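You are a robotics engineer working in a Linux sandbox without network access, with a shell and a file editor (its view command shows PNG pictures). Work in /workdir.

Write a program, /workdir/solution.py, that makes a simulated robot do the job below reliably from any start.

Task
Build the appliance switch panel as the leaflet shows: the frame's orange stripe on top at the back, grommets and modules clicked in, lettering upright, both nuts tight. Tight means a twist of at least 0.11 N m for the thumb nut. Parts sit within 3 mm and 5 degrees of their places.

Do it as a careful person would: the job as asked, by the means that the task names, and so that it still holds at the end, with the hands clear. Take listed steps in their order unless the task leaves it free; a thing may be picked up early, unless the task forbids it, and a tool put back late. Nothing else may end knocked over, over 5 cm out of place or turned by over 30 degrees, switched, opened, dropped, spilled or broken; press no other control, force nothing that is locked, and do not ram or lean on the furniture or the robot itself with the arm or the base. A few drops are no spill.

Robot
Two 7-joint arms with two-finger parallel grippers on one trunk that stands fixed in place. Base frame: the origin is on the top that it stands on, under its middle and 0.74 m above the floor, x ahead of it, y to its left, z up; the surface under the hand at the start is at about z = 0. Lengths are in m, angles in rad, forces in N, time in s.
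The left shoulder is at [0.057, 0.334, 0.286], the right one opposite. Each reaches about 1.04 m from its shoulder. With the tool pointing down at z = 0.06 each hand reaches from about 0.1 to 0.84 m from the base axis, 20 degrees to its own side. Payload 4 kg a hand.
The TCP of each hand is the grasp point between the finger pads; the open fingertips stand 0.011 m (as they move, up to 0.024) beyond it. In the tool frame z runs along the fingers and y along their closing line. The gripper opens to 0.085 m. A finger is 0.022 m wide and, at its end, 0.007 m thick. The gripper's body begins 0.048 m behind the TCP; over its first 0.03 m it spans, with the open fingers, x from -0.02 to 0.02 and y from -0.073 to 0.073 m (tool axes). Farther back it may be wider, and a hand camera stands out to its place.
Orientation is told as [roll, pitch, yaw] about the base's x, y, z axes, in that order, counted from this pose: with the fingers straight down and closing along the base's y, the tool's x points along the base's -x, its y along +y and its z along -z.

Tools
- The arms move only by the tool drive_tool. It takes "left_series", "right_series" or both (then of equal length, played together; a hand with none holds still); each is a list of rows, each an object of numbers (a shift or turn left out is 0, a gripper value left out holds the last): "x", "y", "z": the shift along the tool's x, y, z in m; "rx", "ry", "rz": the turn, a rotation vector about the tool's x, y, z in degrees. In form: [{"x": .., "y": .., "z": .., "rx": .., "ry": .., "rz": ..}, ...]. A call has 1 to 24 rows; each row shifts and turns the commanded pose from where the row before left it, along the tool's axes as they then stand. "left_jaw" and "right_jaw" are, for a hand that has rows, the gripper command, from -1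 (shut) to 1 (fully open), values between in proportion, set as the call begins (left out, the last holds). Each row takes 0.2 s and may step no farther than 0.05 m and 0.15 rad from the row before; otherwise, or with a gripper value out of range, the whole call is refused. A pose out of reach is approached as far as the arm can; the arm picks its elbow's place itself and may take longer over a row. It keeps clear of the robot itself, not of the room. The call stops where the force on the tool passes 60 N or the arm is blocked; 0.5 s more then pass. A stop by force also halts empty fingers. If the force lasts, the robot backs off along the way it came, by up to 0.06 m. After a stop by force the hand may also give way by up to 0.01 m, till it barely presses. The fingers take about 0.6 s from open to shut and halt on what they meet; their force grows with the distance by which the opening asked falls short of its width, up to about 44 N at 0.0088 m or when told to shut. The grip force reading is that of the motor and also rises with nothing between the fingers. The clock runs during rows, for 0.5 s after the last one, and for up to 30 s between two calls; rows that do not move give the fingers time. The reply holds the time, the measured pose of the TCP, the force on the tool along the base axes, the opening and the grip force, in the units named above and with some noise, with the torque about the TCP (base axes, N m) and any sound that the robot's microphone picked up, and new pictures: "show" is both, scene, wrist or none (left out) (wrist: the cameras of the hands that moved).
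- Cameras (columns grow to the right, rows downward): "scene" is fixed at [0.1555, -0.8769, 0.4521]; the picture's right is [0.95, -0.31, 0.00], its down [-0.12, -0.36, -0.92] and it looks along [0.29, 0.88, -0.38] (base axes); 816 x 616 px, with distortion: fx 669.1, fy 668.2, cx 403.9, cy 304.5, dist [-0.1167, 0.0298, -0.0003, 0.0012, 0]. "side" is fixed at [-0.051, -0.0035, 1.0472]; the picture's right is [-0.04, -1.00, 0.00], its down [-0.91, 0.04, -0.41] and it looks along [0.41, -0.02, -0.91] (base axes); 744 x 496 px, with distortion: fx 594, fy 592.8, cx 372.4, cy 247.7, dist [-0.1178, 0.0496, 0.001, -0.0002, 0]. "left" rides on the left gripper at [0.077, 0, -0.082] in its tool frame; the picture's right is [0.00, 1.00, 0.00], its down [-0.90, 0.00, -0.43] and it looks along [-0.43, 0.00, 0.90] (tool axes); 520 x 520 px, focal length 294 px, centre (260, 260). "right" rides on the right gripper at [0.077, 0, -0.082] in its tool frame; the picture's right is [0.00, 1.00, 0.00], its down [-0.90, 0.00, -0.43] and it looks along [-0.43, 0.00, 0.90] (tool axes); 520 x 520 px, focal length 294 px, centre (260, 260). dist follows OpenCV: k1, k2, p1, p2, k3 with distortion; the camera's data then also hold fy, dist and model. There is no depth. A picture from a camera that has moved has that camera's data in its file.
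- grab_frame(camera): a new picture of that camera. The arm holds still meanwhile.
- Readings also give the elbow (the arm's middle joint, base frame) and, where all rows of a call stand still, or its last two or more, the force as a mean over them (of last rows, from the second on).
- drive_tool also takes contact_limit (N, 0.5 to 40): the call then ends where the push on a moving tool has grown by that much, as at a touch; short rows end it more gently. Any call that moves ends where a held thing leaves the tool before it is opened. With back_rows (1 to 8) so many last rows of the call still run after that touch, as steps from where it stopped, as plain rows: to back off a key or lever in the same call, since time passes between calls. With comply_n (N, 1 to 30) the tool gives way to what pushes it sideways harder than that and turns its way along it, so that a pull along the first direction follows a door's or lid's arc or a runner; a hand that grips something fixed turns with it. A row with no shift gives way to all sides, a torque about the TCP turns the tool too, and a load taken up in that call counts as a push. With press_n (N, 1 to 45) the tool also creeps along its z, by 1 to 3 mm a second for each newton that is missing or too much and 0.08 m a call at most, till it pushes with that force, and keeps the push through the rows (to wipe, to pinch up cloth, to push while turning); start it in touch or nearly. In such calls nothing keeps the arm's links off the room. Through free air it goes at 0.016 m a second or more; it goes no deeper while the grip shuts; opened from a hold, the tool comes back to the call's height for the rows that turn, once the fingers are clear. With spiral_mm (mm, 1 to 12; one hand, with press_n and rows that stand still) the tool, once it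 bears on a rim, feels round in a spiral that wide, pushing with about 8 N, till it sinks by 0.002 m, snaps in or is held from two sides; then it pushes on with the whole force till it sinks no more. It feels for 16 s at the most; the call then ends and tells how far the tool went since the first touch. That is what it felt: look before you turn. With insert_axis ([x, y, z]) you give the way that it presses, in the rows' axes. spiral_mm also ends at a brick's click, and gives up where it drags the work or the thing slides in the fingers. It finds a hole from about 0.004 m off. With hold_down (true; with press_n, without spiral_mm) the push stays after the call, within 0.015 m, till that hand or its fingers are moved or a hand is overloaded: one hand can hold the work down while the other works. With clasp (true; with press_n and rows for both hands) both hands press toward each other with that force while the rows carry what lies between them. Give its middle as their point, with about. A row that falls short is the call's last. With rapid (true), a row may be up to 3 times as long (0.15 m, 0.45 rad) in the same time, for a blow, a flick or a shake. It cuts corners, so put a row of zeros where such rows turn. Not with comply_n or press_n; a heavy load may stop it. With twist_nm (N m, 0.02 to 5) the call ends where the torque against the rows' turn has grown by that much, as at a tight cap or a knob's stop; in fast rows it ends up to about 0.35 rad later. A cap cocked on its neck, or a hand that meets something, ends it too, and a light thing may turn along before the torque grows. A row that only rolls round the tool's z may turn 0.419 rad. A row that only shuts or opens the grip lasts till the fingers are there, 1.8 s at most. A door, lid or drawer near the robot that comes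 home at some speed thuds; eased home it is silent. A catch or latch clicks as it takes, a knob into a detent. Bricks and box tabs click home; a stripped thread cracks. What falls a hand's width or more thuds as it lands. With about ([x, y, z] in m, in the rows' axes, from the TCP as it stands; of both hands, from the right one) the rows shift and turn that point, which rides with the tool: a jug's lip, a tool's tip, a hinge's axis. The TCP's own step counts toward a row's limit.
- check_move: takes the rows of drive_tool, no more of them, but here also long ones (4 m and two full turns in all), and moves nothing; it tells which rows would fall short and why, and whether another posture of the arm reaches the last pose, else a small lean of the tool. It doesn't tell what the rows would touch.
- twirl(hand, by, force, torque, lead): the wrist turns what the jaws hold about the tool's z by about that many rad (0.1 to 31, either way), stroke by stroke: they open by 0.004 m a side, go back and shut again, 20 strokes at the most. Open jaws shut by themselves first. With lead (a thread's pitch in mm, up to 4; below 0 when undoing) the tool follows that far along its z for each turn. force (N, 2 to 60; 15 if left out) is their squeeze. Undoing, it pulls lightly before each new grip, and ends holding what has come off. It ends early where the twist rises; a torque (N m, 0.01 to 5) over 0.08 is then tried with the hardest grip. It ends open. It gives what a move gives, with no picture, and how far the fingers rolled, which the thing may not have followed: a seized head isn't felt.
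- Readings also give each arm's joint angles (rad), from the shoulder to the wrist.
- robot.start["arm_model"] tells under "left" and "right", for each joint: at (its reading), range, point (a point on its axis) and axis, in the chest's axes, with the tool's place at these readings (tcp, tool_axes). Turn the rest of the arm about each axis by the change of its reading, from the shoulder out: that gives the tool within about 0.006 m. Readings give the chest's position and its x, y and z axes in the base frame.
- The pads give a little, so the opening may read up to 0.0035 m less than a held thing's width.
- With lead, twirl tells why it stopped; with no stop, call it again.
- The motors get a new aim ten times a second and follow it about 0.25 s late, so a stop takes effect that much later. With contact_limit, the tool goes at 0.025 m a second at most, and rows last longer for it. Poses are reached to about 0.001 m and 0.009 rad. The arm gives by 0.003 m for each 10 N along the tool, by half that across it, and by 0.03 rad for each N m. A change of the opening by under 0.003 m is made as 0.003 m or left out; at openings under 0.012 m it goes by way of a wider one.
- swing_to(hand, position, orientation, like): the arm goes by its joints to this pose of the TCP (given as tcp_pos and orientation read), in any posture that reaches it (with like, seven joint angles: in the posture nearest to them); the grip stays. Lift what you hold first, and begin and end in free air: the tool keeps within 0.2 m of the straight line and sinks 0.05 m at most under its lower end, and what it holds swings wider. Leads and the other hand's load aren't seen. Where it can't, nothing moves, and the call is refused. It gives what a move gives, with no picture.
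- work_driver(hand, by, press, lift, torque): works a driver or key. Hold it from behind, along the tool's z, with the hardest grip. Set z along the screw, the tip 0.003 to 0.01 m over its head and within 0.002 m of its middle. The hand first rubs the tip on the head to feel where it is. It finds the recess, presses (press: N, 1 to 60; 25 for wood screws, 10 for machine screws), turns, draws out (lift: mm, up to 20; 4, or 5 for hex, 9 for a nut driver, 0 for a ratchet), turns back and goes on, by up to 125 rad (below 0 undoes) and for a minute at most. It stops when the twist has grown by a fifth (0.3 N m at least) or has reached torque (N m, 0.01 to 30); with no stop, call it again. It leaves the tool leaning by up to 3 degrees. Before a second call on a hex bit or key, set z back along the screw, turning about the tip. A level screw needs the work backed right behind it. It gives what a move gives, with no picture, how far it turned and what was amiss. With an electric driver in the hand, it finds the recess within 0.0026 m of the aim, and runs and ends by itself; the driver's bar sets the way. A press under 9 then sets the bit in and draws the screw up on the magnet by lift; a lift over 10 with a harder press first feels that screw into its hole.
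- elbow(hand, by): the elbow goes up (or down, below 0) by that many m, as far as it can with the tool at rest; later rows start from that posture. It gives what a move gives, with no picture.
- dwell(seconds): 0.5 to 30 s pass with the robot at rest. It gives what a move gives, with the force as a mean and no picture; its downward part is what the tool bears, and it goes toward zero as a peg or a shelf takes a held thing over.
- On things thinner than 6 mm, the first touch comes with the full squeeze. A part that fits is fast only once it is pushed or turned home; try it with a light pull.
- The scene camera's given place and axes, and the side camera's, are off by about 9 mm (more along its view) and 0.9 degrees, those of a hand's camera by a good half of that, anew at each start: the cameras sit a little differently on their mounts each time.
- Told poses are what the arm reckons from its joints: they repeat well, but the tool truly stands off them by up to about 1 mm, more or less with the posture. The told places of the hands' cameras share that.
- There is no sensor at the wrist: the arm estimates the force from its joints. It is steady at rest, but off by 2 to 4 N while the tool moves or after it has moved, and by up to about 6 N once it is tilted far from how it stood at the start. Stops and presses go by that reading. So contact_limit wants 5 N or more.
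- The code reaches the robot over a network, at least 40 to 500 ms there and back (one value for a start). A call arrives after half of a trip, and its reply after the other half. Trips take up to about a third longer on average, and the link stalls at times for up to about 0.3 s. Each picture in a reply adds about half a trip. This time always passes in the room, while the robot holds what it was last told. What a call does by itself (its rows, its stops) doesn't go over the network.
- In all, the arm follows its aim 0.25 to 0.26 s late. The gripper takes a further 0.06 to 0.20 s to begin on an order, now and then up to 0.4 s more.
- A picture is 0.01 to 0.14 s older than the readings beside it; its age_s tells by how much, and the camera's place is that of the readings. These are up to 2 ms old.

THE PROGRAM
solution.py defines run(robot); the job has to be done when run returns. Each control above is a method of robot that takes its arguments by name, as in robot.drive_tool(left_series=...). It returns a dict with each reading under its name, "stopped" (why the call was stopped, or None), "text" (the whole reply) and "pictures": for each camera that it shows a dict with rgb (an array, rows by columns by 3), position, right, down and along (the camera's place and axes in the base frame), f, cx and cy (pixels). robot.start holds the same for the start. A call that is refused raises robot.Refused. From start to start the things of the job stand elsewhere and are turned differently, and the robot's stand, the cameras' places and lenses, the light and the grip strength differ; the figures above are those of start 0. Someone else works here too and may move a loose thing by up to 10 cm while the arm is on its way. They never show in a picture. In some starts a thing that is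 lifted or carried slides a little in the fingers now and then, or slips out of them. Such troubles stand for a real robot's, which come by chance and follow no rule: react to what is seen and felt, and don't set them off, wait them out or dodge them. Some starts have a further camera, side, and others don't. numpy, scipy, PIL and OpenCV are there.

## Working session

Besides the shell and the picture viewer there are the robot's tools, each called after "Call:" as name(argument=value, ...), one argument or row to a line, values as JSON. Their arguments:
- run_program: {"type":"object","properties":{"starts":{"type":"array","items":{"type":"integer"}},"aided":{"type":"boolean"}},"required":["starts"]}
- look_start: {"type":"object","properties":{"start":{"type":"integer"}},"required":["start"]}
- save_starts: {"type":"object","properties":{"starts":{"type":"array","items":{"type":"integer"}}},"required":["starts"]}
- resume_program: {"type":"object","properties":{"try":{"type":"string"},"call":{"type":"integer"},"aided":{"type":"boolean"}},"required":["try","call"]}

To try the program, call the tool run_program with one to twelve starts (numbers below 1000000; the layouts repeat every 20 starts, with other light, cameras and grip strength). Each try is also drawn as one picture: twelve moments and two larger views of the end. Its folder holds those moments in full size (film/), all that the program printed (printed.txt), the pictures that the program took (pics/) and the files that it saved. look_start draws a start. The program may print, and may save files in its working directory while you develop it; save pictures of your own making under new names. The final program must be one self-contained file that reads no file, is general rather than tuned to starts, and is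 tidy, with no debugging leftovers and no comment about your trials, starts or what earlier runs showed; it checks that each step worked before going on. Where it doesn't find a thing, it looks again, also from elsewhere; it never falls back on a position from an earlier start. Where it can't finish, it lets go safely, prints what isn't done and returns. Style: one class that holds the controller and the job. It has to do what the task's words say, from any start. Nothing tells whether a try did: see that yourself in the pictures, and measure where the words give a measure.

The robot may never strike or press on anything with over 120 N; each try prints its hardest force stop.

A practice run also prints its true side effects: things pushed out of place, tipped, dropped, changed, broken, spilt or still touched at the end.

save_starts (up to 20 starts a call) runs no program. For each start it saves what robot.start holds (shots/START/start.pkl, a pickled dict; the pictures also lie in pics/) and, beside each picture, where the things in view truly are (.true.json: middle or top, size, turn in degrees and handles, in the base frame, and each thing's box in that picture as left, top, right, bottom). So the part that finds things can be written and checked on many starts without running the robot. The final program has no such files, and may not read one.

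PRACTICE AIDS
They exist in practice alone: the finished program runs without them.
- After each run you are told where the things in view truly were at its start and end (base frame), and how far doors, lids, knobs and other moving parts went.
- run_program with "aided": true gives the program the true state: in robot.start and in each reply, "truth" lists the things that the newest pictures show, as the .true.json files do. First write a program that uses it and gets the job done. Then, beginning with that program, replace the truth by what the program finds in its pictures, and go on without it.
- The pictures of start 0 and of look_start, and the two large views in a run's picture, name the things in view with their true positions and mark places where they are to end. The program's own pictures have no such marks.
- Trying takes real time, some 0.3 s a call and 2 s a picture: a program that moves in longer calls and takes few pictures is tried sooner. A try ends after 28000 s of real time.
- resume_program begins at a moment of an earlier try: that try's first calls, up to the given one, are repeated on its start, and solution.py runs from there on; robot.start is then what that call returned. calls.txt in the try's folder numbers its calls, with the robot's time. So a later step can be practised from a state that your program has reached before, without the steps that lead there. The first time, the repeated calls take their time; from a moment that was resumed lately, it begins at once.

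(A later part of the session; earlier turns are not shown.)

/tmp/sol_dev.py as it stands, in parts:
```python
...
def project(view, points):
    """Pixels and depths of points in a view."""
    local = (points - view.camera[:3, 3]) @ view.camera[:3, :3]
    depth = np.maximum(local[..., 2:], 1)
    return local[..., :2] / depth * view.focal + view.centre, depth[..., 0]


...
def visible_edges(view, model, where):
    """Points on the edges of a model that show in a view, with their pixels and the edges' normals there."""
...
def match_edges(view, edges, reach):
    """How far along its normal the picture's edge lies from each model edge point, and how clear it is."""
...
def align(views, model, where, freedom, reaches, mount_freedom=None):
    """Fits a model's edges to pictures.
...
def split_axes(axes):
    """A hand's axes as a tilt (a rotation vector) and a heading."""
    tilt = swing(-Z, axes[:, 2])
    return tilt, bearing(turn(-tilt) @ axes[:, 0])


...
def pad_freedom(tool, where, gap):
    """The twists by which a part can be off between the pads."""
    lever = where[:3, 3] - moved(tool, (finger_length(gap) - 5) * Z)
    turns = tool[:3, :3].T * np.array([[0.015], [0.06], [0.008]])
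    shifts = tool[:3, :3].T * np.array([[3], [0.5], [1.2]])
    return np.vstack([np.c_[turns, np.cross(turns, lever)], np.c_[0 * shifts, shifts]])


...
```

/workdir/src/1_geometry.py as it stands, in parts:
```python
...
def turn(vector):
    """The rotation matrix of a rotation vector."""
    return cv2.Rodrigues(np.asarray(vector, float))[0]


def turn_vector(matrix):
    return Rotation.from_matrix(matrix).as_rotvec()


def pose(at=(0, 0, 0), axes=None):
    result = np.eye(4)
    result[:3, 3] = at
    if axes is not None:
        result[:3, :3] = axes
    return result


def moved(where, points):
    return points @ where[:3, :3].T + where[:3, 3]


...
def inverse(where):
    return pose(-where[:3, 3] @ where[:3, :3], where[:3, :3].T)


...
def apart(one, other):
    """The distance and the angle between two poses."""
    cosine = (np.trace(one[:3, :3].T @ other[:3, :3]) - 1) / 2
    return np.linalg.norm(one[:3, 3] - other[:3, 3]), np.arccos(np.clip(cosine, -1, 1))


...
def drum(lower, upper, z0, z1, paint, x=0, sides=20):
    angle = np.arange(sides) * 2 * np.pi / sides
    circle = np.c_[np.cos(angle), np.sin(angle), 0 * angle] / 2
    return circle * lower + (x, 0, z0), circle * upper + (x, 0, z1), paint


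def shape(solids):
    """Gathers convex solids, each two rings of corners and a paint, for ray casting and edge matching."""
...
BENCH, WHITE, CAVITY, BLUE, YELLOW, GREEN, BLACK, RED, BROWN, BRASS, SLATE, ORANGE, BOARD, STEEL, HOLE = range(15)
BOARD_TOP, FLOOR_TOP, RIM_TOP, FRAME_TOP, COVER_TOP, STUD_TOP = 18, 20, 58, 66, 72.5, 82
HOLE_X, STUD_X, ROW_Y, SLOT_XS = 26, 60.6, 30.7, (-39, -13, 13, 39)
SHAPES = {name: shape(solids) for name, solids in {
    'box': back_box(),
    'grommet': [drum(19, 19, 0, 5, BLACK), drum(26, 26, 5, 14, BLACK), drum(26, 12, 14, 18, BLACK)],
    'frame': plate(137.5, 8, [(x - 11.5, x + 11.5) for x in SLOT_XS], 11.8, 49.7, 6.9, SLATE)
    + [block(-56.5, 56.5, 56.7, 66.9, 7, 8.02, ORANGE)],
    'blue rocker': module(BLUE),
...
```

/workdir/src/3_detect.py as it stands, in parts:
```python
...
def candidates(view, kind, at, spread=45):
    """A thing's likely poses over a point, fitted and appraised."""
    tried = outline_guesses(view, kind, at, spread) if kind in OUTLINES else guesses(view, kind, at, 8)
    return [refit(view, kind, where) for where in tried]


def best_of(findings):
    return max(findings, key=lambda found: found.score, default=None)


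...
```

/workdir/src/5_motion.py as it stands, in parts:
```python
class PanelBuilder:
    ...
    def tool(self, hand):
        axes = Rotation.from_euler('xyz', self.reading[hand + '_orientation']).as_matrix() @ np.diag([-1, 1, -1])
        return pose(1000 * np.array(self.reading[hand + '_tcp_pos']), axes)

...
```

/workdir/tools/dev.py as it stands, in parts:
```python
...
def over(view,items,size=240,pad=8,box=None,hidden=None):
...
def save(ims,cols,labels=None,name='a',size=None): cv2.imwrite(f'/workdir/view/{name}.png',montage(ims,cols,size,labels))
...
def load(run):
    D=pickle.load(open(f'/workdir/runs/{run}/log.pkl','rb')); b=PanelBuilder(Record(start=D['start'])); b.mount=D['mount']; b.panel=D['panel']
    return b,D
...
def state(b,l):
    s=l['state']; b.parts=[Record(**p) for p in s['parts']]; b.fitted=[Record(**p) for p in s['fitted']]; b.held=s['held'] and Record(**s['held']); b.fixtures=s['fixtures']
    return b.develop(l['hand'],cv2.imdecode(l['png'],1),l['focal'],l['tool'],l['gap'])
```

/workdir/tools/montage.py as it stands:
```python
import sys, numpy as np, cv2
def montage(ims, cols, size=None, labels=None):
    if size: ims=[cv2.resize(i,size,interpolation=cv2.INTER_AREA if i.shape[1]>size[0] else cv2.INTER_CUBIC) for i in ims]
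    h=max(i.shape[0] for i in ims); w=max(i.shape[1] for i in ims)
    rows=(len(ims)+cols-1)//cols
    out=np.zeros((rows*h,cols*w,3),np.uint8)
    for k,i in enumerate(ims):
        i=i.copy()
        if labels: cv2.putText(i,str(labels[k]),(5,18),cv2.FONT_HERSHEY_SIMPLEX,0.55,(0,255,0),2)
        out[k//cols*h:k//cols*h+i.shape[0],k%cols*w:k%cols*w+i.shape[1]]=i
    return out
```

```bash
cd /workdir; export OMP_NUM_THREADS=1; grep -n -B9 -A2 -m1 twirl runs/011_start1/calls.txt | cut -c1-330; cat > /tmp/a.py <<'E'
exec(open('/workdir/tools/dev.py').read())
b,D=load('011_start1'); ims=[]
for i in (78,79,80,82):
    l=D['log'][i]; v=state(b,l); W=v.tool@inverse(b.held.grip) if b.held else b.panel['right']@pose((-STUD_X,0,COVER_TOP)) if i==80 else [p for p in b.parts if p.kind=='nut'][0].where
    if i==78: W=min((p.where for p in b.parts if p.kind=='nut'),key=lambda w:apart(w,v.tool)[0])
    px,d=project(v,moved(W,SHAPES['nut'].middle)); print(i,v.tool[:3,3],np.degrees(turn_vector(turn(split_axes(v.tool[:3,:3])[0]))))
    ims+=[over(v,[],size=400,box=(px[0],px[1],44*294/d)),over(v,[('nut',W)],size=400,box=(px[0],px[1],44*294/d))]
save(ims,4)
E
python3 /tmp/a.py
```

```text
554-554 814.9 s check_move
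555-555 818.9 s drive_tool
556-556 819.8 s drive_tool
557-557 820.9 s drive_tool
558-558 822.0 s drive_tool
559-559 823.1 s drive_tool
560-560 824.1 s drive_tool
561-561 825.2 s drive_tool
562-562 826.6 s drive_tool
563:563 871.4 s twirl
564-564 872.3 s drive_tool
565-565 874.4 s twirl
78 [485.7  -6.2 109. ] [0.16 0.05 0.  ]
79 [365.1 119.4 130.8] [-0.26  0.23  0.  ]
80 [366.  121.4 162.2] [-2.51  0.74  0.  ]
82 [365.6 120.4 130.6] [-0.04 -0.09  0.  ]
```

View /workdir/view/a.png

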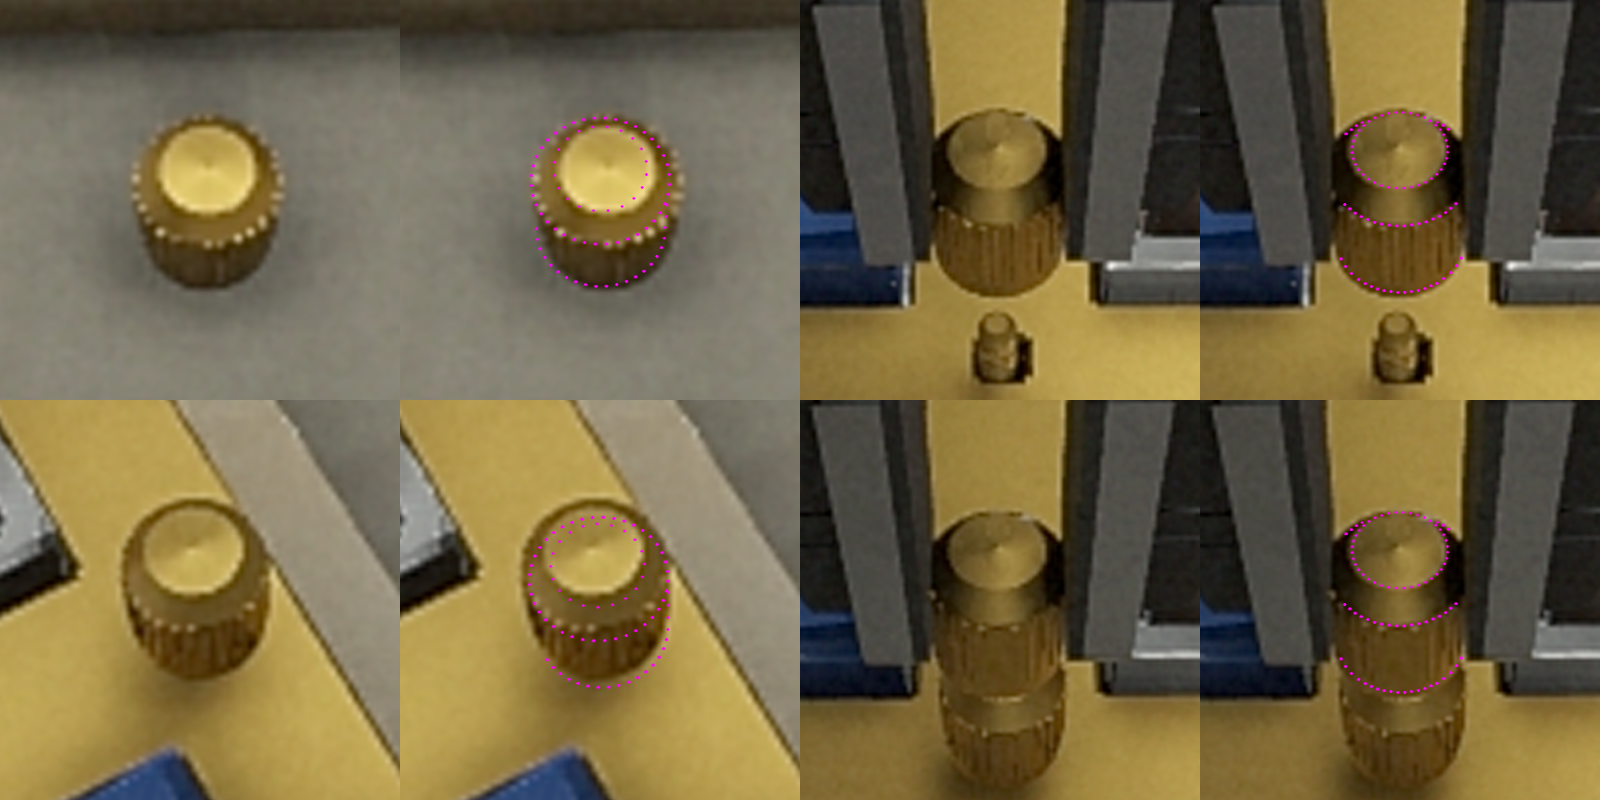

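```bash
cd /workdir; export OMP_NUM_THREADS=1; cat > /tmp/a.py <<'E'
exec(open('/workdir/tools/dev.py').read())
b,D=load('011_start1')
def fitdims(kind,mk,p0,table,hand):
    items=[]
    for i in table:
        v=state(b,D['log'][i]); W=min((p.where for p in b.parts if p.kind==kind),key=lambda w:apart(w,v.tool)[0]); W=pose(W[:3,3]*(1,1,0))
        W=best_of([c for c in candidates(v,kind,W[:3,3]) if c.where[2,2]>.9]).where; items.append((v,W,np.diag([0,0,0,2,2,0.2])))
    for i in hand:
        v=state(b,D['log'][i]); W=v.tool@inverse(b.held.grip); items.append((v,W,pad_freedom(v.tool,W,b.held.width)*np.array([.3,.05,1,.4,1,.2])[:,None]))
    def f(p,pr=False):
        m=shape(mk(p)); s=[]
        for v,W,F in items:
            W2=align([v],m,W,F,(4,2,1.5,1)); e=visible_edges(v,m,W2); o,st=match_edges(v,e,1.5); s.append((st/(1+(o/0.5)**2)).mean())
            if pr: print('  ',(inverse(W)@W2)[:3,3],round(s[-1],2))
        return np.mean(s)
    p=np.array(p0,float); best=f(p)
    for step in (0.6,0.3,0.15):
        for _ in range(2):
            for k in range(len(p)):
                for d in (step,-step):
                    q=p.copy(); q[k]+=d; s=f(q)
                    if s>best: p,best=q,s; break
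    print(kind,p,best,f(np.array(p0,float))); f(p,True)
fitdims('nut',lambda p:[drum(p[4],p[0],0,p[5],BRASS),drum(p[0],p[0],p[5],p[1],BRASS),drum(p[0],p[2],p[1],p[3],BRASS)],[15.8,14,10.3,17,13,1.5],(78,81),(79,82))
fitdims('grommet',lambda p:[drum(19,19,0,p[4],BLACK),drum(p[0],p[0],p[4],p[1],BLACK),drum(p[0],p[2],p[1],p[3],BLACK)],[26,14,12,18,5],(17,20),(18,21))
E
python3 /tmp/a.py
```

```text
nut [15.35 14.   10.15 17.6  13.    1.5 ] 0.7866024917597457 0.6708253637091857
   [-0.16  0.   -0.01] 0.77
   [-0.3   0.03  0.  ] 0.81
   [ 0.47 -0.26 -0.01] 0.83
   [ 0.54 -0.25 -0.02] 0.73
grommet [26.3  13.55 12.   18.    4.55] 0.8424851581511644 0.80958950943936
   [-0.23  0.01 -0.  ] 0.9
   [-0.23  0.   -0.  ] 0.89
   [-0.24 -0.24 -0.03] 0.79
   [-0.14 -0.27 -0.06] 0.79
```

```bash
cd /workdir; ls; wc -l src/*.py tools/*; cat src/1_geometry.py
```

```text
__pycache__
pics
runs
shots
solution.py
src
start0
tools
view
    235 src/1_geometry.py
    149 src/2_vision.py
    239 src/3_detect.py
    122 src/4_hand.py
    222 src/5_motion.py
    102 src/6_look.py
    135 src/7_map.py
    188 src/8_pick.py
    172 src/9_fit.py
      0 tools/__pycache__
     41 tools/ba.py
     47 tools/base.py
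     19 tools/box0.pkl
     40 tools/collect.py
     61 tools/debug.py
     53 tools/dev.py
     14 tools/m_box.py
     13 tools/m_box2.py
     16 tools/m_fin.py
     27 tools/m_mod.py
     32 tools/m_parts.py
    111 tools/meas.py
      3 tools/mk.sh
     11 tools/montage.py
   2052 total
"""Builds the appliance switch panel with two arms and their hand cameras.

Lengths are in mm and poses are 4 x 4 matrices, in the base frame unless said otherwise.
Panel axes: x to the right, y to the back (toward the leaflet), z up from the bench.
"""
from types import SimpleNamespace as Record

import cv2
import numpy as np
from scipy.ndimage import gaussian_filter1d
from scipy.optimize import least_squares
from scipy.spatial.transform import Rotation

X, Y, Z = np.eye(3)
QUARTER = np.pi / 2
HALF_TURN = np.diag([-1.0, -1, 1, 1])


# ---------------------------------------------------------------- geometry

def turn(vector):
    """The rotation matrix of a rotation vector."""
    return cv2.Rodrigues(np.asarray(vector, float))[0]


def turn_vector(matrix):
    return Rotation.from_matrix(matrix).as_rotvec()


def pose(at=(0, 0, 0), axes=None):
    result = np.eye(4)
    result[:3, 3] = at
    if axes is not None:
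        result[:3, :3] = axes
    return result


def moved(where, points):
    return points @ where[:3, :3].T + where[:3, 3]


def lifted(where, height):
    return pose(height * Z) @ where


def inverse(where):
    return pose(-where[:3, 3] @ where[:3, :3], where[:3, :3].T)


def unit(vector):
    return vector / max(np.linalg.norm(vector), 1e-9)


def wrapped(angle):
    return (angle + np.pi) % (2 * np.pi) - np.pi


def bearing(vector):
    return np.arctan2(vector[1], vector[0])


def levelled(where):
    """A pose set down level on the bench."""
    return pose(where[:3, 3] * (1, 1, 0), turn(bearing(where[:3, 0]) * Z))


def apart(one, other):
    """The distance and the angle between two poses."""
    cosine = (np.trace(one[:3, :3].T @ other[:3, :3]) - 1) / 2
    return np.linalg.norm(one[:3, 3] - other[:3, 3]), np.arccos(np.clip(cosine, -1, 1))


def swing(start, end):
    """The shortest rotation vector that takes one direction into another."""
    axis = np.cross(start, end)
    return unit(axis) * np.arctan2(np.linalg.norm(axis), start @ end)


def boxes(where, spans):
    """Oriented boxes (rows of centre, three axes, half sizes) from spans (x0, x1, y0, y1, z0, z1)."""
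    spans = np.array(spans, float).reshape(-1, 3, 2)
    result = np.empty((len(spans), 5, 3))
    result[:, 0] = moved(where, spans.mean(2))
    result[:, 1:4] = where[:3, :3].T
    result[:, 4] = np.abs(spans[..., 1] - spans[..., 0]) / 2
    return result


def box_corners(box):
    signs = np.array([(i, j, k) for i in (-1, 1) for j in (-1, 1) for k in (-1, 1)])
    return box[0] + (signs * box[4]) @ box[1:4]


def clearance(ones, others, enough=30):
    """A lower bound of the distance between two sets of boxes; below 0 where they overlap."""
    reach = np.linalg.norm(ones[:, 4], axis=1)[:, None]
    local = np.einsum('ijk,jlk->ijl', ones[:, None, 0] - others[:, 0], others[:, 1:4])
    i, j = np.nonzero((np.abs(local) - others[:, 4]).max(2) < reach + enough)
    if not len(i):
        return enough
    a, b = ones[i], others[j]
    crossed = np.cross(a[:, 1:4, None], b[:, None, 1:4]).reshape(-1, 9, 3)
    axes = np.concatenate([a[:, 1:4], b[:, 1:4], crossed], 1)
    length = np.linalg.norm(axes, axis=2)
    gap = np.abs(axes @ (a[:, 0] - b[:, 0])[..., None])
    for side in (a, b):
        gap -= np.abs(axes @ side[:, 1:4].transpose(0, 2, 1)) @ side[:, 4, :, None]
    gap = np.where(length > 1e-3, gap[..., 0] / np.maximum(length, 1e-3), -np.inf)
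    return min(gap.max(1).min(), enough)


def in_the_way(things, eye, points):
    """For each point and each box, whether the box stands between an eye and the point."""
    start = np.einsum('jlk,jk->jl', things[:, 1:4], eye - things[:, 0])
    way = np.einsum('jlk,ik->ijl', things[:, 1:4], points - eye) + 1e-9
    one, other = (-things[:, 4] - start) / way, (things[:, 4] - start) / way
    return np.minimum(one, other).max(2).clip(0) < np.maximum(one, other).min(2).clip(None, 0.997)


# ---------------------------------------------------------------- shapes of the things

def ring(x0, x1, y0, y1, z):
    return np.array([(x0, y0, z), (x1, y0, z), (x1, y1, z), (x0, y1, z)], float)


def block(x0, x1, y0, y1, z0, z1, paint):
    return ring(x0, x1, y0, y1, z0), ring(x0, x1, y0, y1, z1), paint


def slab(width, length, z0, z1, paint):
    return block(-width / 2, width / 2, -length / 2, length / 2, z0, z1, paint)


def drum(lower, upper, z0, z1, paint, x=0, sides=20):
    angle = np.arange(sides) * 2 * np.pi / sides
    circle = np.c_[np.cos(angle), np.sin(angle), 0 * angle] / 2
    return circle * lower + (x, 0, z0), circle * upper + (x, 0, z1), paint


def shape(solids):
    """Gathers convex solids, each two rings of corners and a paint, for ray casting and edge matching."""
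    normals, offsets, edges, paints = [], [], [], []
    for low, high, paint in solids:
        ahead = np.roll(np.arange(len(low)), -1)
        caps = [np.cross(cap[1] - cap[0], cap[2] - cap[0]) for cap in (low, high)]
        normal = np.vstack([np.cross(high[ahead] - low, high - low[ahead])] + caps)
        anchor = np.vstack([low, low[0], high[0]])
        outward = np.sign(((anchor - (low + high).mean(0) / 2) * normal).sum(1))
        normal *= (outward / np.linalg.norm(normal, axis=1))[:, None]
        normals.append(normal)
        offsets.append((normal * anchor).sum(1))
        edges.append(np.stack([np.vstack([low, high, low]), np.vstack([low[ahead], high[ahead], high])], 1))
        paints += [paint] * len(normal)
    corners = np.vstack(edges)[:, 0]
    counts = [len(offset) for offset in offsets]
    span = np.c_[corners.min(0), corners.max(0)]
    facets = np.unique(np.c_[np.rint(np.vstack(normals)), paints], axis=0, return_inverse=True)[1].ravel()
    pieces = [np.c_[some.min((0, 1)), some.max((0, 1))] for some in edges]
    return Record(normals=np.vstack(normals), offsets=np.concatenate(offsets), edges=np.vstack(edges), facets=facets,
                  first=np.cumsum([0] + counts[:-1]), owner=np.repeat(np.arange(len(counts)), counts),
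                  paints=np.array(paints), corners=corners, pieces=pieces, span=span, middle=span.mean(1),
                  radius=np.linalg.norm(corners - span.mean(1), axis=1).max())


def cast(model, origin, rays):
    """The depth along each ray and the face that it meets (inf and -1 for none)."""
    slope = rays @ model.normals.T
    slope[slope == 0] = 1e-12
    depth = (model.offsets - model.normals @ origin) / slope
    entry = np.where(slope < 0, depth, -np.inf)
    enter = np.maximum.reduceat(entry, model.first, axis=1)
    leave = np.minimum.reduceat(np.where(slope > 0, depth, np.inf), model.first, axis=1)
    enter[(enter > leave) | (enter <= 0)] = np.inf
    nearest = enter.min(1)
    face = np.where(model.owner == enter.argmin(1)[:, None], entry, -np.inf).argmax(1)
    return nearest, np.where(np.isfinite(nearest), face, -1)


def plate(size, thickness, windows, near, far, hole, paint):
    """A square plate with two rows of windows and a square hole for each stud."""
    edge, half = size / 2, hole / 2
    cuts = [-edge] + [x for window in windows for x in window] + [edge]
    spans = [(half - STUD_X, STUD_X - half, -half, half)]
    for side in (-1, 1):
        spans += [(-edge, edge, side * far, side * edge), (-edge, edge, side * half, side * near),
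                  (side * (STUD_X + half), side * edge, -half, half)]
        spans += [(x0, x1, side * near, side * far) for x0, x1 in zip(cuts[::2], cuts[1::2])]
    return [block(*span, 0, thickness, paint) for span in spans]


def module(paint):
    solids = [slab(21.3, 36, 0, 22, WHITE), slab(25, 42, 22, 24.5, WHITE), slab(24, 34, 24.5, 35.3, paint)]
    if paint == WHITE:
        return solids + [slab(12.7, 24.8, 34, 35.32, CAVITY)]
    # The high end of the rocker, at -y, is the foot of its lettering.
    wedge = ring(-9.1, 9.1, -14, 14, 0) + np.outer([40.3, 40.3, 36.6, 36.6], Z)
    return solids + [(ring(-9.1, 9.1, -14, 14, 34), wedge, paint)]


def carrier(paint):
    return [slab(12, 24, 1, 29.5, paint), slab(12.04, 10.4, 6.5, 9.7, WHITE)] + [
        (ring(-6, 6, -12, 12, wide), ring(-4.5, 4.5, -10.5, 10.5, narrow), paint) for wide, narrow in ((1, 0), (29.5, 31))]


def back_box():
    solids = [slab(200, 190, 0, BOARD_TOP, BOARD), slab(139.7, 139.7, BOARD_TOP, FLOOR_TOP, STEEL)]
    for side in (-1, 1):
        solids += [block(side * 67.85, side * 69.85, -69.85, 69.85, BOARD_TOP, RIM_TOP, STEEL),
                   block(-69.85, 69.85, side * 67.85, side * 69.85, BOARD_TOP, RIM_TOP, STEEL),
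                   block(side * 55.3, side * 67.85, -5.65, 5.65, RIM_TOP - 3, RIM_TOP, STEEL),
                   drum(20.7, 20.7, FLOOR_TOP - 1, FLOOR_TOP + 0.02, HOLE, side * HOLE_X),
                   drum(5, 5, RIM_TOP, STUD_TOP, BRASS, side * STUD_X, 10)]
    return solids


BENCH, WHITE, CAVITY, BLUE, YELLOW, GREEN, BLACK, RED, BROWN, BRASS, SLATE, ORANGE, BOARD, STEEL, HOLE = range(15)
BOARD_TOP, FLOOR_TOP, RIM_TOP, FRAME_TOP, COVER_TOP, STUD_TOP = 18, 20, 58, 66, 72.5, 82
HOLE_X, STUD_X, ROW_Y, SLOT_XS = 26, 60.6, 30.7, (-39, -13, 13, 39)

SHAPES = {name: shape(solids) for name, solids in {
    'box': back_box(),
    'grommet': [drum(19, 19, 0, 5, BLACK), drum(26, 26, 5, 14, BLACK), drum(26, 12, 14, 18, BLACK)],
    'frame': plate(137.5, 8, [(x - 11.5, x + 11.5) for x in SLOT_XS], 11.8, 49.7, 6.9, SLATE)
    + [block(-56.5, 56.5, 56.7, 66.9, 7, 8.02, ORANGE)],
    'blue rocker': module(BLUE),
    'yellow rocker': module(YELLOW),
    'green rocker': module(GREEN),
    'black rocker': module(BLACK),
    'fuse module': module(WHITE),
    'brown carrier': carrier(BROWN),
    'red carrier': carrier(RED),
    'cover': plate(145.5, 11, [(-52.8, 52.8)], 12.1, 50.2, 8, BRASS),
    'nut': [drum(12.5, 15, 0, 1.5, BRASS), drum(15, 15, 1.5, 14, BRASS), drum(15, 10, 14, 17, BRASS),
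            drum(5, 5, -0.02, 1, HOLE, sides=10)],
}.items()}wc: tools/__pycache__: Is a directory
```

```bash
cd /workdir; cat src/2_vision.py src/3_detect.py
```

```text
# ---------------------------------------------------------------- vision

def project(view, points):
    """Pixels and depths of points in a view."""
    local = (points - view.camera[:3, 3]) @ view.camera[:3, :3]
    depth = np.maximum(local[..., 2:], 1)
    return local[..., :2] / depth * view.focal + view.centre, depth[..., 0]


def rays_through(view, pixels):
    """Rays of unit depth through pixels."""
    flat = (pixels - view.centre) / view.focal
    return flat @ view.camera[:3, :2].T + view.camera[:3, 2]


def ground(view, pixels, height):
    """Where the rays through pixels meet a level plane."""
    rays = rays_through(view, pixels)
    return view.camera[:3, 3] + rays * (height - view.camera[2, 3]) / np.minimum(rays[..., 2:], -0.05)


def render(view, model, where, pixels):
    """The depth and the face of a model at each pixel."""
    back = inverse(where)
    return cast(model, moved(back, view.camera[:3, 3]), rays_through(view, pixels) @ back[:3, :3].T)


def pick_from(image, pixels, outside=0):
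    """The values of an image at the nearest pixels."""
    u, v = np.moveaxis(np.rint(pixels).astype(int), -1, 0)
    height, width = image.shape[:2]
    values = image[v.clip(0, height - 1), u.clip(0, width - 1)]
    values[(u < 0) | (v < 0) | (u >= width) | (v >= height)] = outside
    return values


def footprint(view, things, margin=0):
    """The mask of the pixels that some boxes cover."""
    mask = np.zeros(view.rgb.shape[:2], np.uint8)
    for box in things:
        pixels, depth = project(view, box_corners(box))
        if (depth > 1).any():
            hull = cv2.convexHull(np.rint(pixels.clip(-2e4, 2e4)).astype(np.int32))
            cv2.fillConvexPoly(mask, hull, 1)
    return cv2.dilate(mask, np.ones((2 * margin + 1,) * 2, np.uint8)) > 0


def behind(view, things, model, where):
    """The same view, aware of those boxes that may stand in front of a model."""
    lines = [np.linspace(low - 8, high + 8, int((high - low) / 12) + 3) for low, high in model.span]
    points = moved(where, np.stack(np.meshgrid(*lines), 3).reshape(-1, 3))
    return Record(**{**vars(view), 'blockers': things[in_the_way(things, view.camera[:3, 3], points).any(0)]})


def out_of_sight(view, points, pixels):
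    return pick_from(view.hidden, pixels, True) | in_the_way(view.blockers, view.camera[:3, 3], points).any(1)


def visible_edges(view, model, where):
    """Points on the edges of a model that show in a view, with their pixels and the edges' normals there."""
    ends = project(view, moved(where, model.edges))[0]
    along = ends[:, 1] - ends[:, 0]
    length = np.linalg.norm(along, axis=1)
    spacing = np.clip(np.ptp(ends[:, 0], axis=0).max() / 25, 2, 9)
    count = np.clip(np.rint(length / spacing), 1, 60).astype(int) * (length > 0.8)
    count[0] = max(count[0], 1)
    edge = np.repeat(np.arange(len(count)), count)
    share = (np.arange(len(edge)) - np.repeat(np.cumsum(count) - count, count) + 0.5) / count[edge]
    points = model.edges[edge, 0] + (model.edges[edge, 1] - model.edges[edge, 0]) * share[:, None]
    pixels, depth = project(view, moved(where, points))
    normal = (along[edge] / np.maximum(length[edge, None], 1e-6))[:, ::-1] * (1, -1)
    (one, face), (two, other) = (render(view, model, where, pixels + normal * side) for side in (-0.05, 0.05))
    one, two = np.minimum(one, 1e6), np.minimum(two, 1e6)
    crease = (model.normals[face] * model.normals[other]).sum(1) < 0.8
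    shows = (np.abs(one - two) > 1.5) | crease | (model.paints[face] != model.paints[other])
    shows &= (np.abs(np.minimum(one, two) - depth) < 0.4) & ~out_of_sight(view, moved(where, points), pixels)
    return Record(points=points[shows], pixels=pixels[shows], normal=normal[shows])


def match_edges(view, edges, reach):
    """How far along its normal the picture's edge lies from each model edge point, and how clear it is."""
    if not len(edges.pixels):
        return np.zeros(0), np.zeros(0)
    steps = np.arange(-2 * reach - 2, 2 * reach + 2.01, 0.5)
    tangent = edges.normal[:, ::-1] * (1, -1)
    probes = (edges.pixels[:, None, None] + edges.normal[:, None, None] * steps[:, None, None]
              + tangent[:, None, None] * np.array([-1.2, 0, 1.2])[:, None]).astype(np.float32)
    profile = cv2.remap(view.rgb, probes.reshape(len(probes), -1, 2), None, cv2.INTER_LINEAR,
                        borderMode=cv2.BORDER_REPLICATE).reshape(*probes.shape[:3], 3).mean(2)
    slope = np.linalg.norm(gaussian_filter1d(profile, 1.2, axis=1, order=1), axis=2) * 2
    inner = slope[:, 1:-1]
    peaks = inner * ((inner >= slope[:, :-2]) & (inner > slope[:, 2:]))
    best = (np.sqrt(peaks) * np.exp(-steps[1:-1] ** 2 / (2 * reach ** 2))).argmax(1) + 1
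    before, peak, after = (slope[np.arange(len(best)), best + k] for k in (-1, 0, 1))
    fine = np.clip((before - after) / np.minimum(before - 2 * peak + after, -1e-6), -1, 1) / 4
    return steps[best] + fine, np.clip(peak / 12, 0, 1)


def nudged(where, twist):
    """A pose turned about its own origin and shifted, both along the base axes."""
    return pose(where[:3, 3] + twist[3:], turn(twist[:3]) @ where[:3, :3])


def align(views, model, where, freedom, reaches, mount_freedom=None):
    """Fits a model's edges to pictures.

    The rows of freedom are the twists by which the pose may be off, each about as large as is likely.
    With mount_freedom the seat of the views' camera is fitted too, and the views are corrected by it.
    """
    mount_freedom = np.zeros((0, 6)) if mount_freedom is None else mount_freedom
    split = len(freedom)
    total = np.zeros(split + len(mount_freedom))
    for reach in reaches:
        matches = []
        for view in views:
            edges = visible_edges(view, model, where)
            offset, strength = match_edges(view, edges, reach)
            matches.append((edges, edges.pixels + edges.normal * offset[:, None], strength))
        for _ in range(3):
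            normal_matrix, gradient = np.eye(len(total)), total.copy()
            for view, (edges, target, strength) in zip(views, matches):
                points = moved(where, edges.points)
                pixels, depth = project(view, points)
                error = ((pixels - target) * edges.normal).sum(1)
                slant = ((pixels - view.centre) * edges.normal).sum(1)
                pull = np.c_[edges.normal * view.focal, -slant] / depth[:, None]
                push = pull @ view.camera[:3, :3].T
                local = moved(inverse(view.camera), points)
                rows = np.c_[np.c_[np.cross(points - where[:3, 3], push), push] @ freedom.T,
                             -np.c_[np.cross(local, pull), pull] @ mount_freedom.T]
                scale = max(reach / 3, 0.3)
                weight = strength ** 2 / (1 + (error / scale) ** 2) / (3 * scale) ** 2
                normal_matrix += rows.T @ (rows * weight[:, None])
                gradient += rows.T @ (error * weight)
            step = -np.linalg.solve(normal_matrix, gradient)
            total += step
            where = nudged(where, step[:split] @ freedom)
            for view in views:
                view.camera = view.camera @ nudged(np.eye(4), step[split:] @ mount_freedom)
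    return where


def edge_support(view, model, where):
    """The share of a model's visible edge points that lie on an edge of the picture."""
    edges = visible_edges(view, model, where)
    offset, strength = match_edges(view, edges, 1)
    return (strength / (1 + (offset / 0.7) ** 4)).sum() / (len(offset) + 1)


# How each paint looks beside the bench: lightness and its spread, warmth, greenness,
# and the spread along and across its hue.
LOOKS = {
    BENCH: (-0.15, 0.28, 0.0, 0.0, 0.035, 0.014),
    WHITE: (0.0, 0.38, -0.135, -0.027, 0.04, 0.016),
    CAVITY: (-0.5, 0.4, -0.15, -0.027, 0.05, 0.018),
    BLUE: (-0.5, 0.35, -0.95, -0.1, 0.26, 0.05),
    YELLOW: (-0.3, 0.3, 1.2, 0.48, 0.3, 0.05),
    GREEN: (-0.6, 0.35, -0.38, 0.45, 0.16, 0.06),
    BLACK: (-1.15, 0.26, -0.25, -0.04, 0.07, 0.025),
    RED: (-0.65, 0.35, 0.72, -0.39, 0.22, 0.06),
    BROWN: (-0.68, 0.34, 0.28, -0.05, 0.08, 0.028),
    BRASS: (-0.25, 0.35, 0.65, 0.16, 0.17, 0.04),
    SLATE: (-0.55, 0.32, -0.24, -0.04, 0.05, 0.018),
    ORANGE: (-0.1, 0.25, 0.8, 0.03, 0.17, 0.04),
    BOARD: (0.15, 0.25, 0.09, 0.012, 0.035, 0.014),
    STEEL: (0.1, 0.4, -0.19, -0.036, 0.05, 0.018),
    HOLE: (-0.8, 0.25, 0.0, 0.0, 0.12, 0.025),
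}

# The ways in which a thing can lie, as its direction that then points down.
FLAT, OVERTURNED = (0, 0, -1), (0, 0, 1)
RESTS = {
    'grommet': [FLAT, OVERTURNED, (1, 0, 0)],
    'nut': [FLAT, OVERTURNED, (1, 0, 0)],
    'carrier': [FLAT, (1, 0, 0), (0, 1, 0)],
    'module': [FLAT, (1, 0, -0.075), (0, 1, -0.135), OVERTURNED],
    'rocker': [FLAT, (1, 0, -0.075), (-1, 0, -0.075), (0, 1, -0.135), (0, -1, -0.135), (0, 0.13, 1)],
}
# The height and the half sizes of the rectangles by which the large things are found.
OUTLINES = {'box': [(BOARD_TOP, 100, 95), (RIM_TOP, 69, 69)], 'frame': [(21, 69, 69)], 'cover': [(22, 73, 73)]}
KEY_PAINT = {'frame': SLATE, 'cover': BRASS, 'yellow rocker': YELLOW, 'green rocker': GREEN, 'blue rocker': BLUE,
             'black rocker': BLACK, 'fuse module': WHITE, 'brown carrier': BROWN, 'red carrier': RED,
             'grommet': BLACK, 'nut': BRASS}
ROCKERS = ['blue rocker', 'yellow rocker', 'green rocker', 'black rocker']
CARRIERS = ['brown carrier', 'red carrier']
ROUND, HANDED = ('grommet', 'nut'), ROCKERS + ['frame']
LYING = np.diag([0.01, 0.01, 0.2, 5, 5, 0.2])
LOOSE = np.diag([0.1, 0.1, 0.1, 6, 6, 6])


def family(kind):
    return kind.split()[-1]


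def facing_leaflet(where):
    """Of the two poses in which the box looks alike, the one with its back away from the robot."""
    return where if where[0, 1] > 0 else where @ HALF_TURN


def tints(rgb):
    """Lightness, warmth and greenness of each pixel, on a logarithmic scale."""
    red, green, blue = np.moveaxis(np.log(cv2.GaussianBlur(rgb, (0, 0), 0.7) + 12), 2, 0)
    light = (red + green + blue) / 3
    return np.stack([light, red - blue + 0.1 * light, green - (red + blue) / 2], 2)


def likeness(view, paint):
    """How much each pixel looks like a paint, from 0 to 1."""
    if paint not in view.likeness:
        light, light_spread, warmth, green, along, across = LOOKS[paint]
        hue = unit(np.array([warmth, green] if np.hypot(warmth, green) > 0.3 else [1, 0.17]))
        scale = np.array([[1 / light_spread, 0, 0], [0, *hue / along], [0, -hue[1] / across, hue[0] / across]])
        shift = -scale @ (view.bench + (light, warmth, green))
        distance = np.square(cv2.transform(view.tints, np.c_[scale, shift])).sum(2)
        view.likeness[paint] = 1 / (1 + (distance / 9) ** 3)
    return view.likeness[paint]


def evidence(view, paint):
    """What each pixel says for a thing of this paint being there rather than none."""
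    return (likeness(view, paint) - 0.4 - 0.3 * likeness(view, BENCH)) * ~view.hidden


def laid(model, down, angle, at):
    """The pose of a model that lies with one direction down and its middle over a point."""
    down = unit(np.array(down, float))
    axes = turn(angle * Z) @ turn(np.pi * X if down[2] > 0.999 else swing(down, -Z))
    middle = axes @ model.middle
    return pose(at - middle * (1, 1, 0) - Z * (model.corners @ axes[2]).min(), axes)


def patch(view, point, radius, cells):
    """A square grid of pixels round a point, no finer than the picture, and its step."""
    centre, depth = project(view, point)
    half = radius * view.focal / depth * 1.15
    step = max(2 * half / cells, 1)
    line = np.arange(-np.ceil(half / step), np.ceil(half / step) + 1) * step
    return np.stack(np.meshgrid(line, line), 2) + np.rint(centre), step


def seeds(view, kind, height, taken):
    """Points of a level where the picture has about a thing's worth of its paint, the likeliest first."""
    model = SHAPES[kind]
    level = height + model.middle[2]
    size = model.radius * view.focal / (view.camera[2, 3] - level)
    shrink = max(size / 6, 1)
    paint = cv2.resize(likeness(view, KEY_PAINT[kind]) * ~(view.hidden | taken), None, fx=1 / shrink, fy=1 / shrink,
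                       interpolation=cv2.INTER_AREA)
    near, wide = (cv2.GaussianBlur(paint, (0, 0), size / shrink * k, borderType=cv2.BORDER_CONSTANT) for k in (0.4, 1.2))
    peak = near - wide
    v, u = np.nonzero((peak == cv2.dilate(peak, np.ones((9, 9), np.uint8))) & (peak > 0.07))
    order = np.argsort(-peak[v, u])
    return ground(view, (np.c_[u, v][order] + 0.5) * shrink - 0.5, level) * (1, 1, 0) + height * Z


def guesses(view, kind, at, count):
    """The poses near a point in which a thing's paints and edges cover the picture best."""
    model = SHAPES[kind]
    middle = at + model.middle[2] * Z
    pixels, step = patch(view, middle, model.radius, 34)
    slack = int(len(pixels) * 0.4)
    line = np.arange(-(len(pixels) // 2) - slack, len(pixels) // 2 + slack + 1) * step
    centre = pixels[len(pixels) // 2, len(pixels) // 2]
    window = np.stack(np.meshgrid(line, line), 2) + centre
    paints = np.unique(model.paints)
    maps = [pick_from(cv2.blur(evidence(view, paint), (int(step),) * 2), window) for paint in paints]
    colours = pick_from(cv2.blur(view.tints, (int(step),) * 2), window)
    seen = ~pick_from(view.hidden, window, True)
    for axis in (0, 1):
        contrast = np.linalg.norm(np.gradient(colours, axis=axis), axis=2)
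        maps.append(np.float32(np.minimum(contrast / 0.08, 1) - 0.45) * seen * 2.5)
    maps = np.stack(maps, 2)
    found = []
    for down in RESTS[family(kind)]:
        plain = down in (FLAT, OVERTURNED) and family(kind) != 'rocker'
        angles = [0] if plain and kind in ROUND else np.arange(0, 180 if plain else 360, 12)
        tried = []
        for angle in np.radians(angles):
            where = laid(model, down, angle, at)
            face = render(view, model, where, pixels.reshape(-1, 2))[1].reshape(pixels.shape[:2])
            facet = np.where(face < 0, -1, model.facets[face])
            masks = [(model.paints[face] == paint) & (face >= 0) for paint in paints]
            masks += [(np.gradient(facet, axis=axis) != 0) / 2 for axis in (0, 1)]
            worth = cv2.matchTemplate(maps, np.float32(np.stack(masks, 2)), cv2.TM_CCORR)
            _, best, _, corner = cv2.minMaxLoc(worth)
            shift = np.diff(ground(view, centre + np.outer([0, step], np.subtract(corner, slack)), middle[2]), axis=0)
            tried.append((best, pose(shift[0]) @ where))
        found += [guess for k, guess in enumerate(tried)
                  if guess[0] >= max(tried[k - 1][0], tried[(k + 1) % len(tried)][0])]
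    found.sort(key=lambda guess: -guess[0])
    return [where for worth, where in found[:count] if worth > max(0.5 * found[0][0], 0)]


def outline_guesses(view, kind, at, spread):
    """The poses near a point in which the rectangles of a large thing lie best on the picture's edges."""
    cell = 2.5
    line = np.arange(-spread - 110, spread + 110, cell)
    grid = np.stack(np.meshgrid(line, line, 0), 3)[:, :, 0]
    image = view.tints @ np.float32([1, 1, 0])
    image[view.hidden] = np.nan
    best, where = -1, None
    for angle in np.radians(np.arange(0, 180 if kind == 'box' else 90, 2)):
        level, worth = pose(at, turn(angle * Z)), 0
        for height, *half in OUTLINES[kind]:
            pixels = np.float32(project(view, moved(lifted(level, height), grid))[0])
            top = cv2.remap(image, pixels, None, cv2.INTER_LINEAR, borderValue=np.nan)
            for axis, (offset, length) in zip((1, 0), (half, half[::-1])):
                step = np.nan_to_num(np.abs(np.gradient(top, axis=axis))).clip(0, 0.1)
                side = cv2.blur(step, (2, int(2 * length / cell))[::1 if axis else -1])
                worth = worth + sum(np.roll(side, sign * round(offset / cell), axis) for sign in (-1, 1))
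        worth[np.abs(grid).max(2) > spread] = 0
        if worth.max() > best:
            best, where = worth.max(), level @ pose(grid.reshape(-1, 3)[worth.argmax()])
    where = lifted(where, OUTLINES[kind][0][0] - SHAPES[kind].span[2, 1]) if kind != 'box' else where
    return [where @ pose(axes=turn(k * QUARTER * Z)) for k in range(4 if kind == 'frame' else 2)]


def appraise(view, kind, where):
    """How well a thing in a pose explains a view."""
    model = SHAPES[kind]
    middle = moved(where, model.middle)
    grid, step = patch(view, middle, model.radius * 1.2, 80)
    pixels = grid.reshape(-1, 2)
    depths, face = render(view, model, where, pixels)
    depth = project(view, middle)[1]
    points = view.camera[:3, 3] + rays_through(view, pixels) * np.where(face < 0, depth, depths)[:, None]
    seen = ~out_of_sight(view, points, pixels)
    inside = (face >= 0) & seen
    match, leak = np.zeros(len(face)), np.zeros(len(face))
    for paint in np.unique(model.paints[face[inside]]):
        like = pick_from(likeness(view, paint), pixels)
        match[model.paints[face] == paint] = like[model.paints[face] == paint]
        leak = np.maximum(leak, like)
    silhouette = np.uint8(face >= 0).reshape(grid.shape[:2])
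    near, far = (cv2.dilate(silhouette, np.ones((size, size), np.uint8)).ravel() > 0 for size in (3, 9))
    border = far & ~near & seen
    bench = pick_from(likeness(view, BENCH), pixels)
    worth = (match - 0.4 - 0.3 * bench)[inside].sum() * (step * depth / view.focal / model.radius) ** 2
    head = inside & (model.owner[face] >= 2 if family(kind) in ('rocker', 'module') else model.paints[face] != WHITE)
    found = Record(kind=kind, where=where, middle=middle, depth=depth, head=pixels[head], worth=worth,
                   shown=inside.sum() / max((face >= 0).sum(), 1), match=match[inside].sum() / max(inside.sum(), 1),
                   leak=(leak * (1 - bench))[border].sum() / max(border.sum(), 1), edges=edge_support(view, model, where))
    # Only the modules are about as likely to lie as to stand.
    unusual = (1 - where[2, 2]) * (0.06 if kind in ROUND else 0.03 if kind in CARRIERS or where[2, 2] < -0.5 else 0)
    found.score = found.edges + 0.15 * worth - unusual
    merit = found.edges - 0.5 * found.leak + 0.5 * min(found.match - 0.65, 0)
    found.sound = found.match > 0.35 and merit > (0.68 if kind in ROUND else 0.48)
    return found


def refit(view, kind, where):
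    """A thing fitted to the edges near a pose, and appraised."""
    if kind in OUTLINES:
        freedom, reaches = LYING + np.diag([0, 0, 0, 0, 0, 6]) if kind == 'box' else LOOSE, (4, 3, 2, 1.5, 1, 1)
    else:
        size = view.focal / project(view, where[:3, 3])[1]
        freedom, reaches = LYING, (np.clip(2.5 * size, 2.5, 6), 2, 1.5, 1)
    return appraise(view, kind, align([view], SHAPES[kind], where, freedom, reaches))


def candidates(view, kind, at, spread=45):
    """A thing's likely poses over a point, fitted and appraised."""
    tried = outline_guesses(view, kind, at, spread) if kind in OUTLINES else guesses(view, kind, at, 8)
    return [refit(view, kind, where) for where in tried]


def best_of(findings):
    return max(findings, key=lambda found: found.score, default=None)


def dark_headed(view, where):
    """Whether a module's head is darker than its body on the side that faces the camera, however they shine."""
    eye = unit(moved(inverse(where), view.camera[:3, 3]) - 20 * Z)
    axis = np.abs(eye[:2]).argmax()
    points = np.zeros((2, 5, 3))
    points[..., 1 - axis] = np.linspace(-7, 7, 5)
    points[..., axis] = np.sign(eye[axis]) * (11.3, 17.5)[axis]
    points[..., 2] = [[31], [11]]
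    pixels = project(view, moved(where, points))[0]
    head, body = pick_from(view.tints[..., 0], pixels)
    return abs(eye[axis]) > 0.35 and not pick_from(view.hidden, pixels, True).any() and np.median(body - head) > 0.25


def look_alikes(kind):
    """The kinds that differ from a kind by little more than their colour, itself among them."""
    return next((kinds for kinds in (ROCKERS + ['fuse module'], CARRIERS) if kind in kinds), [kind])
```

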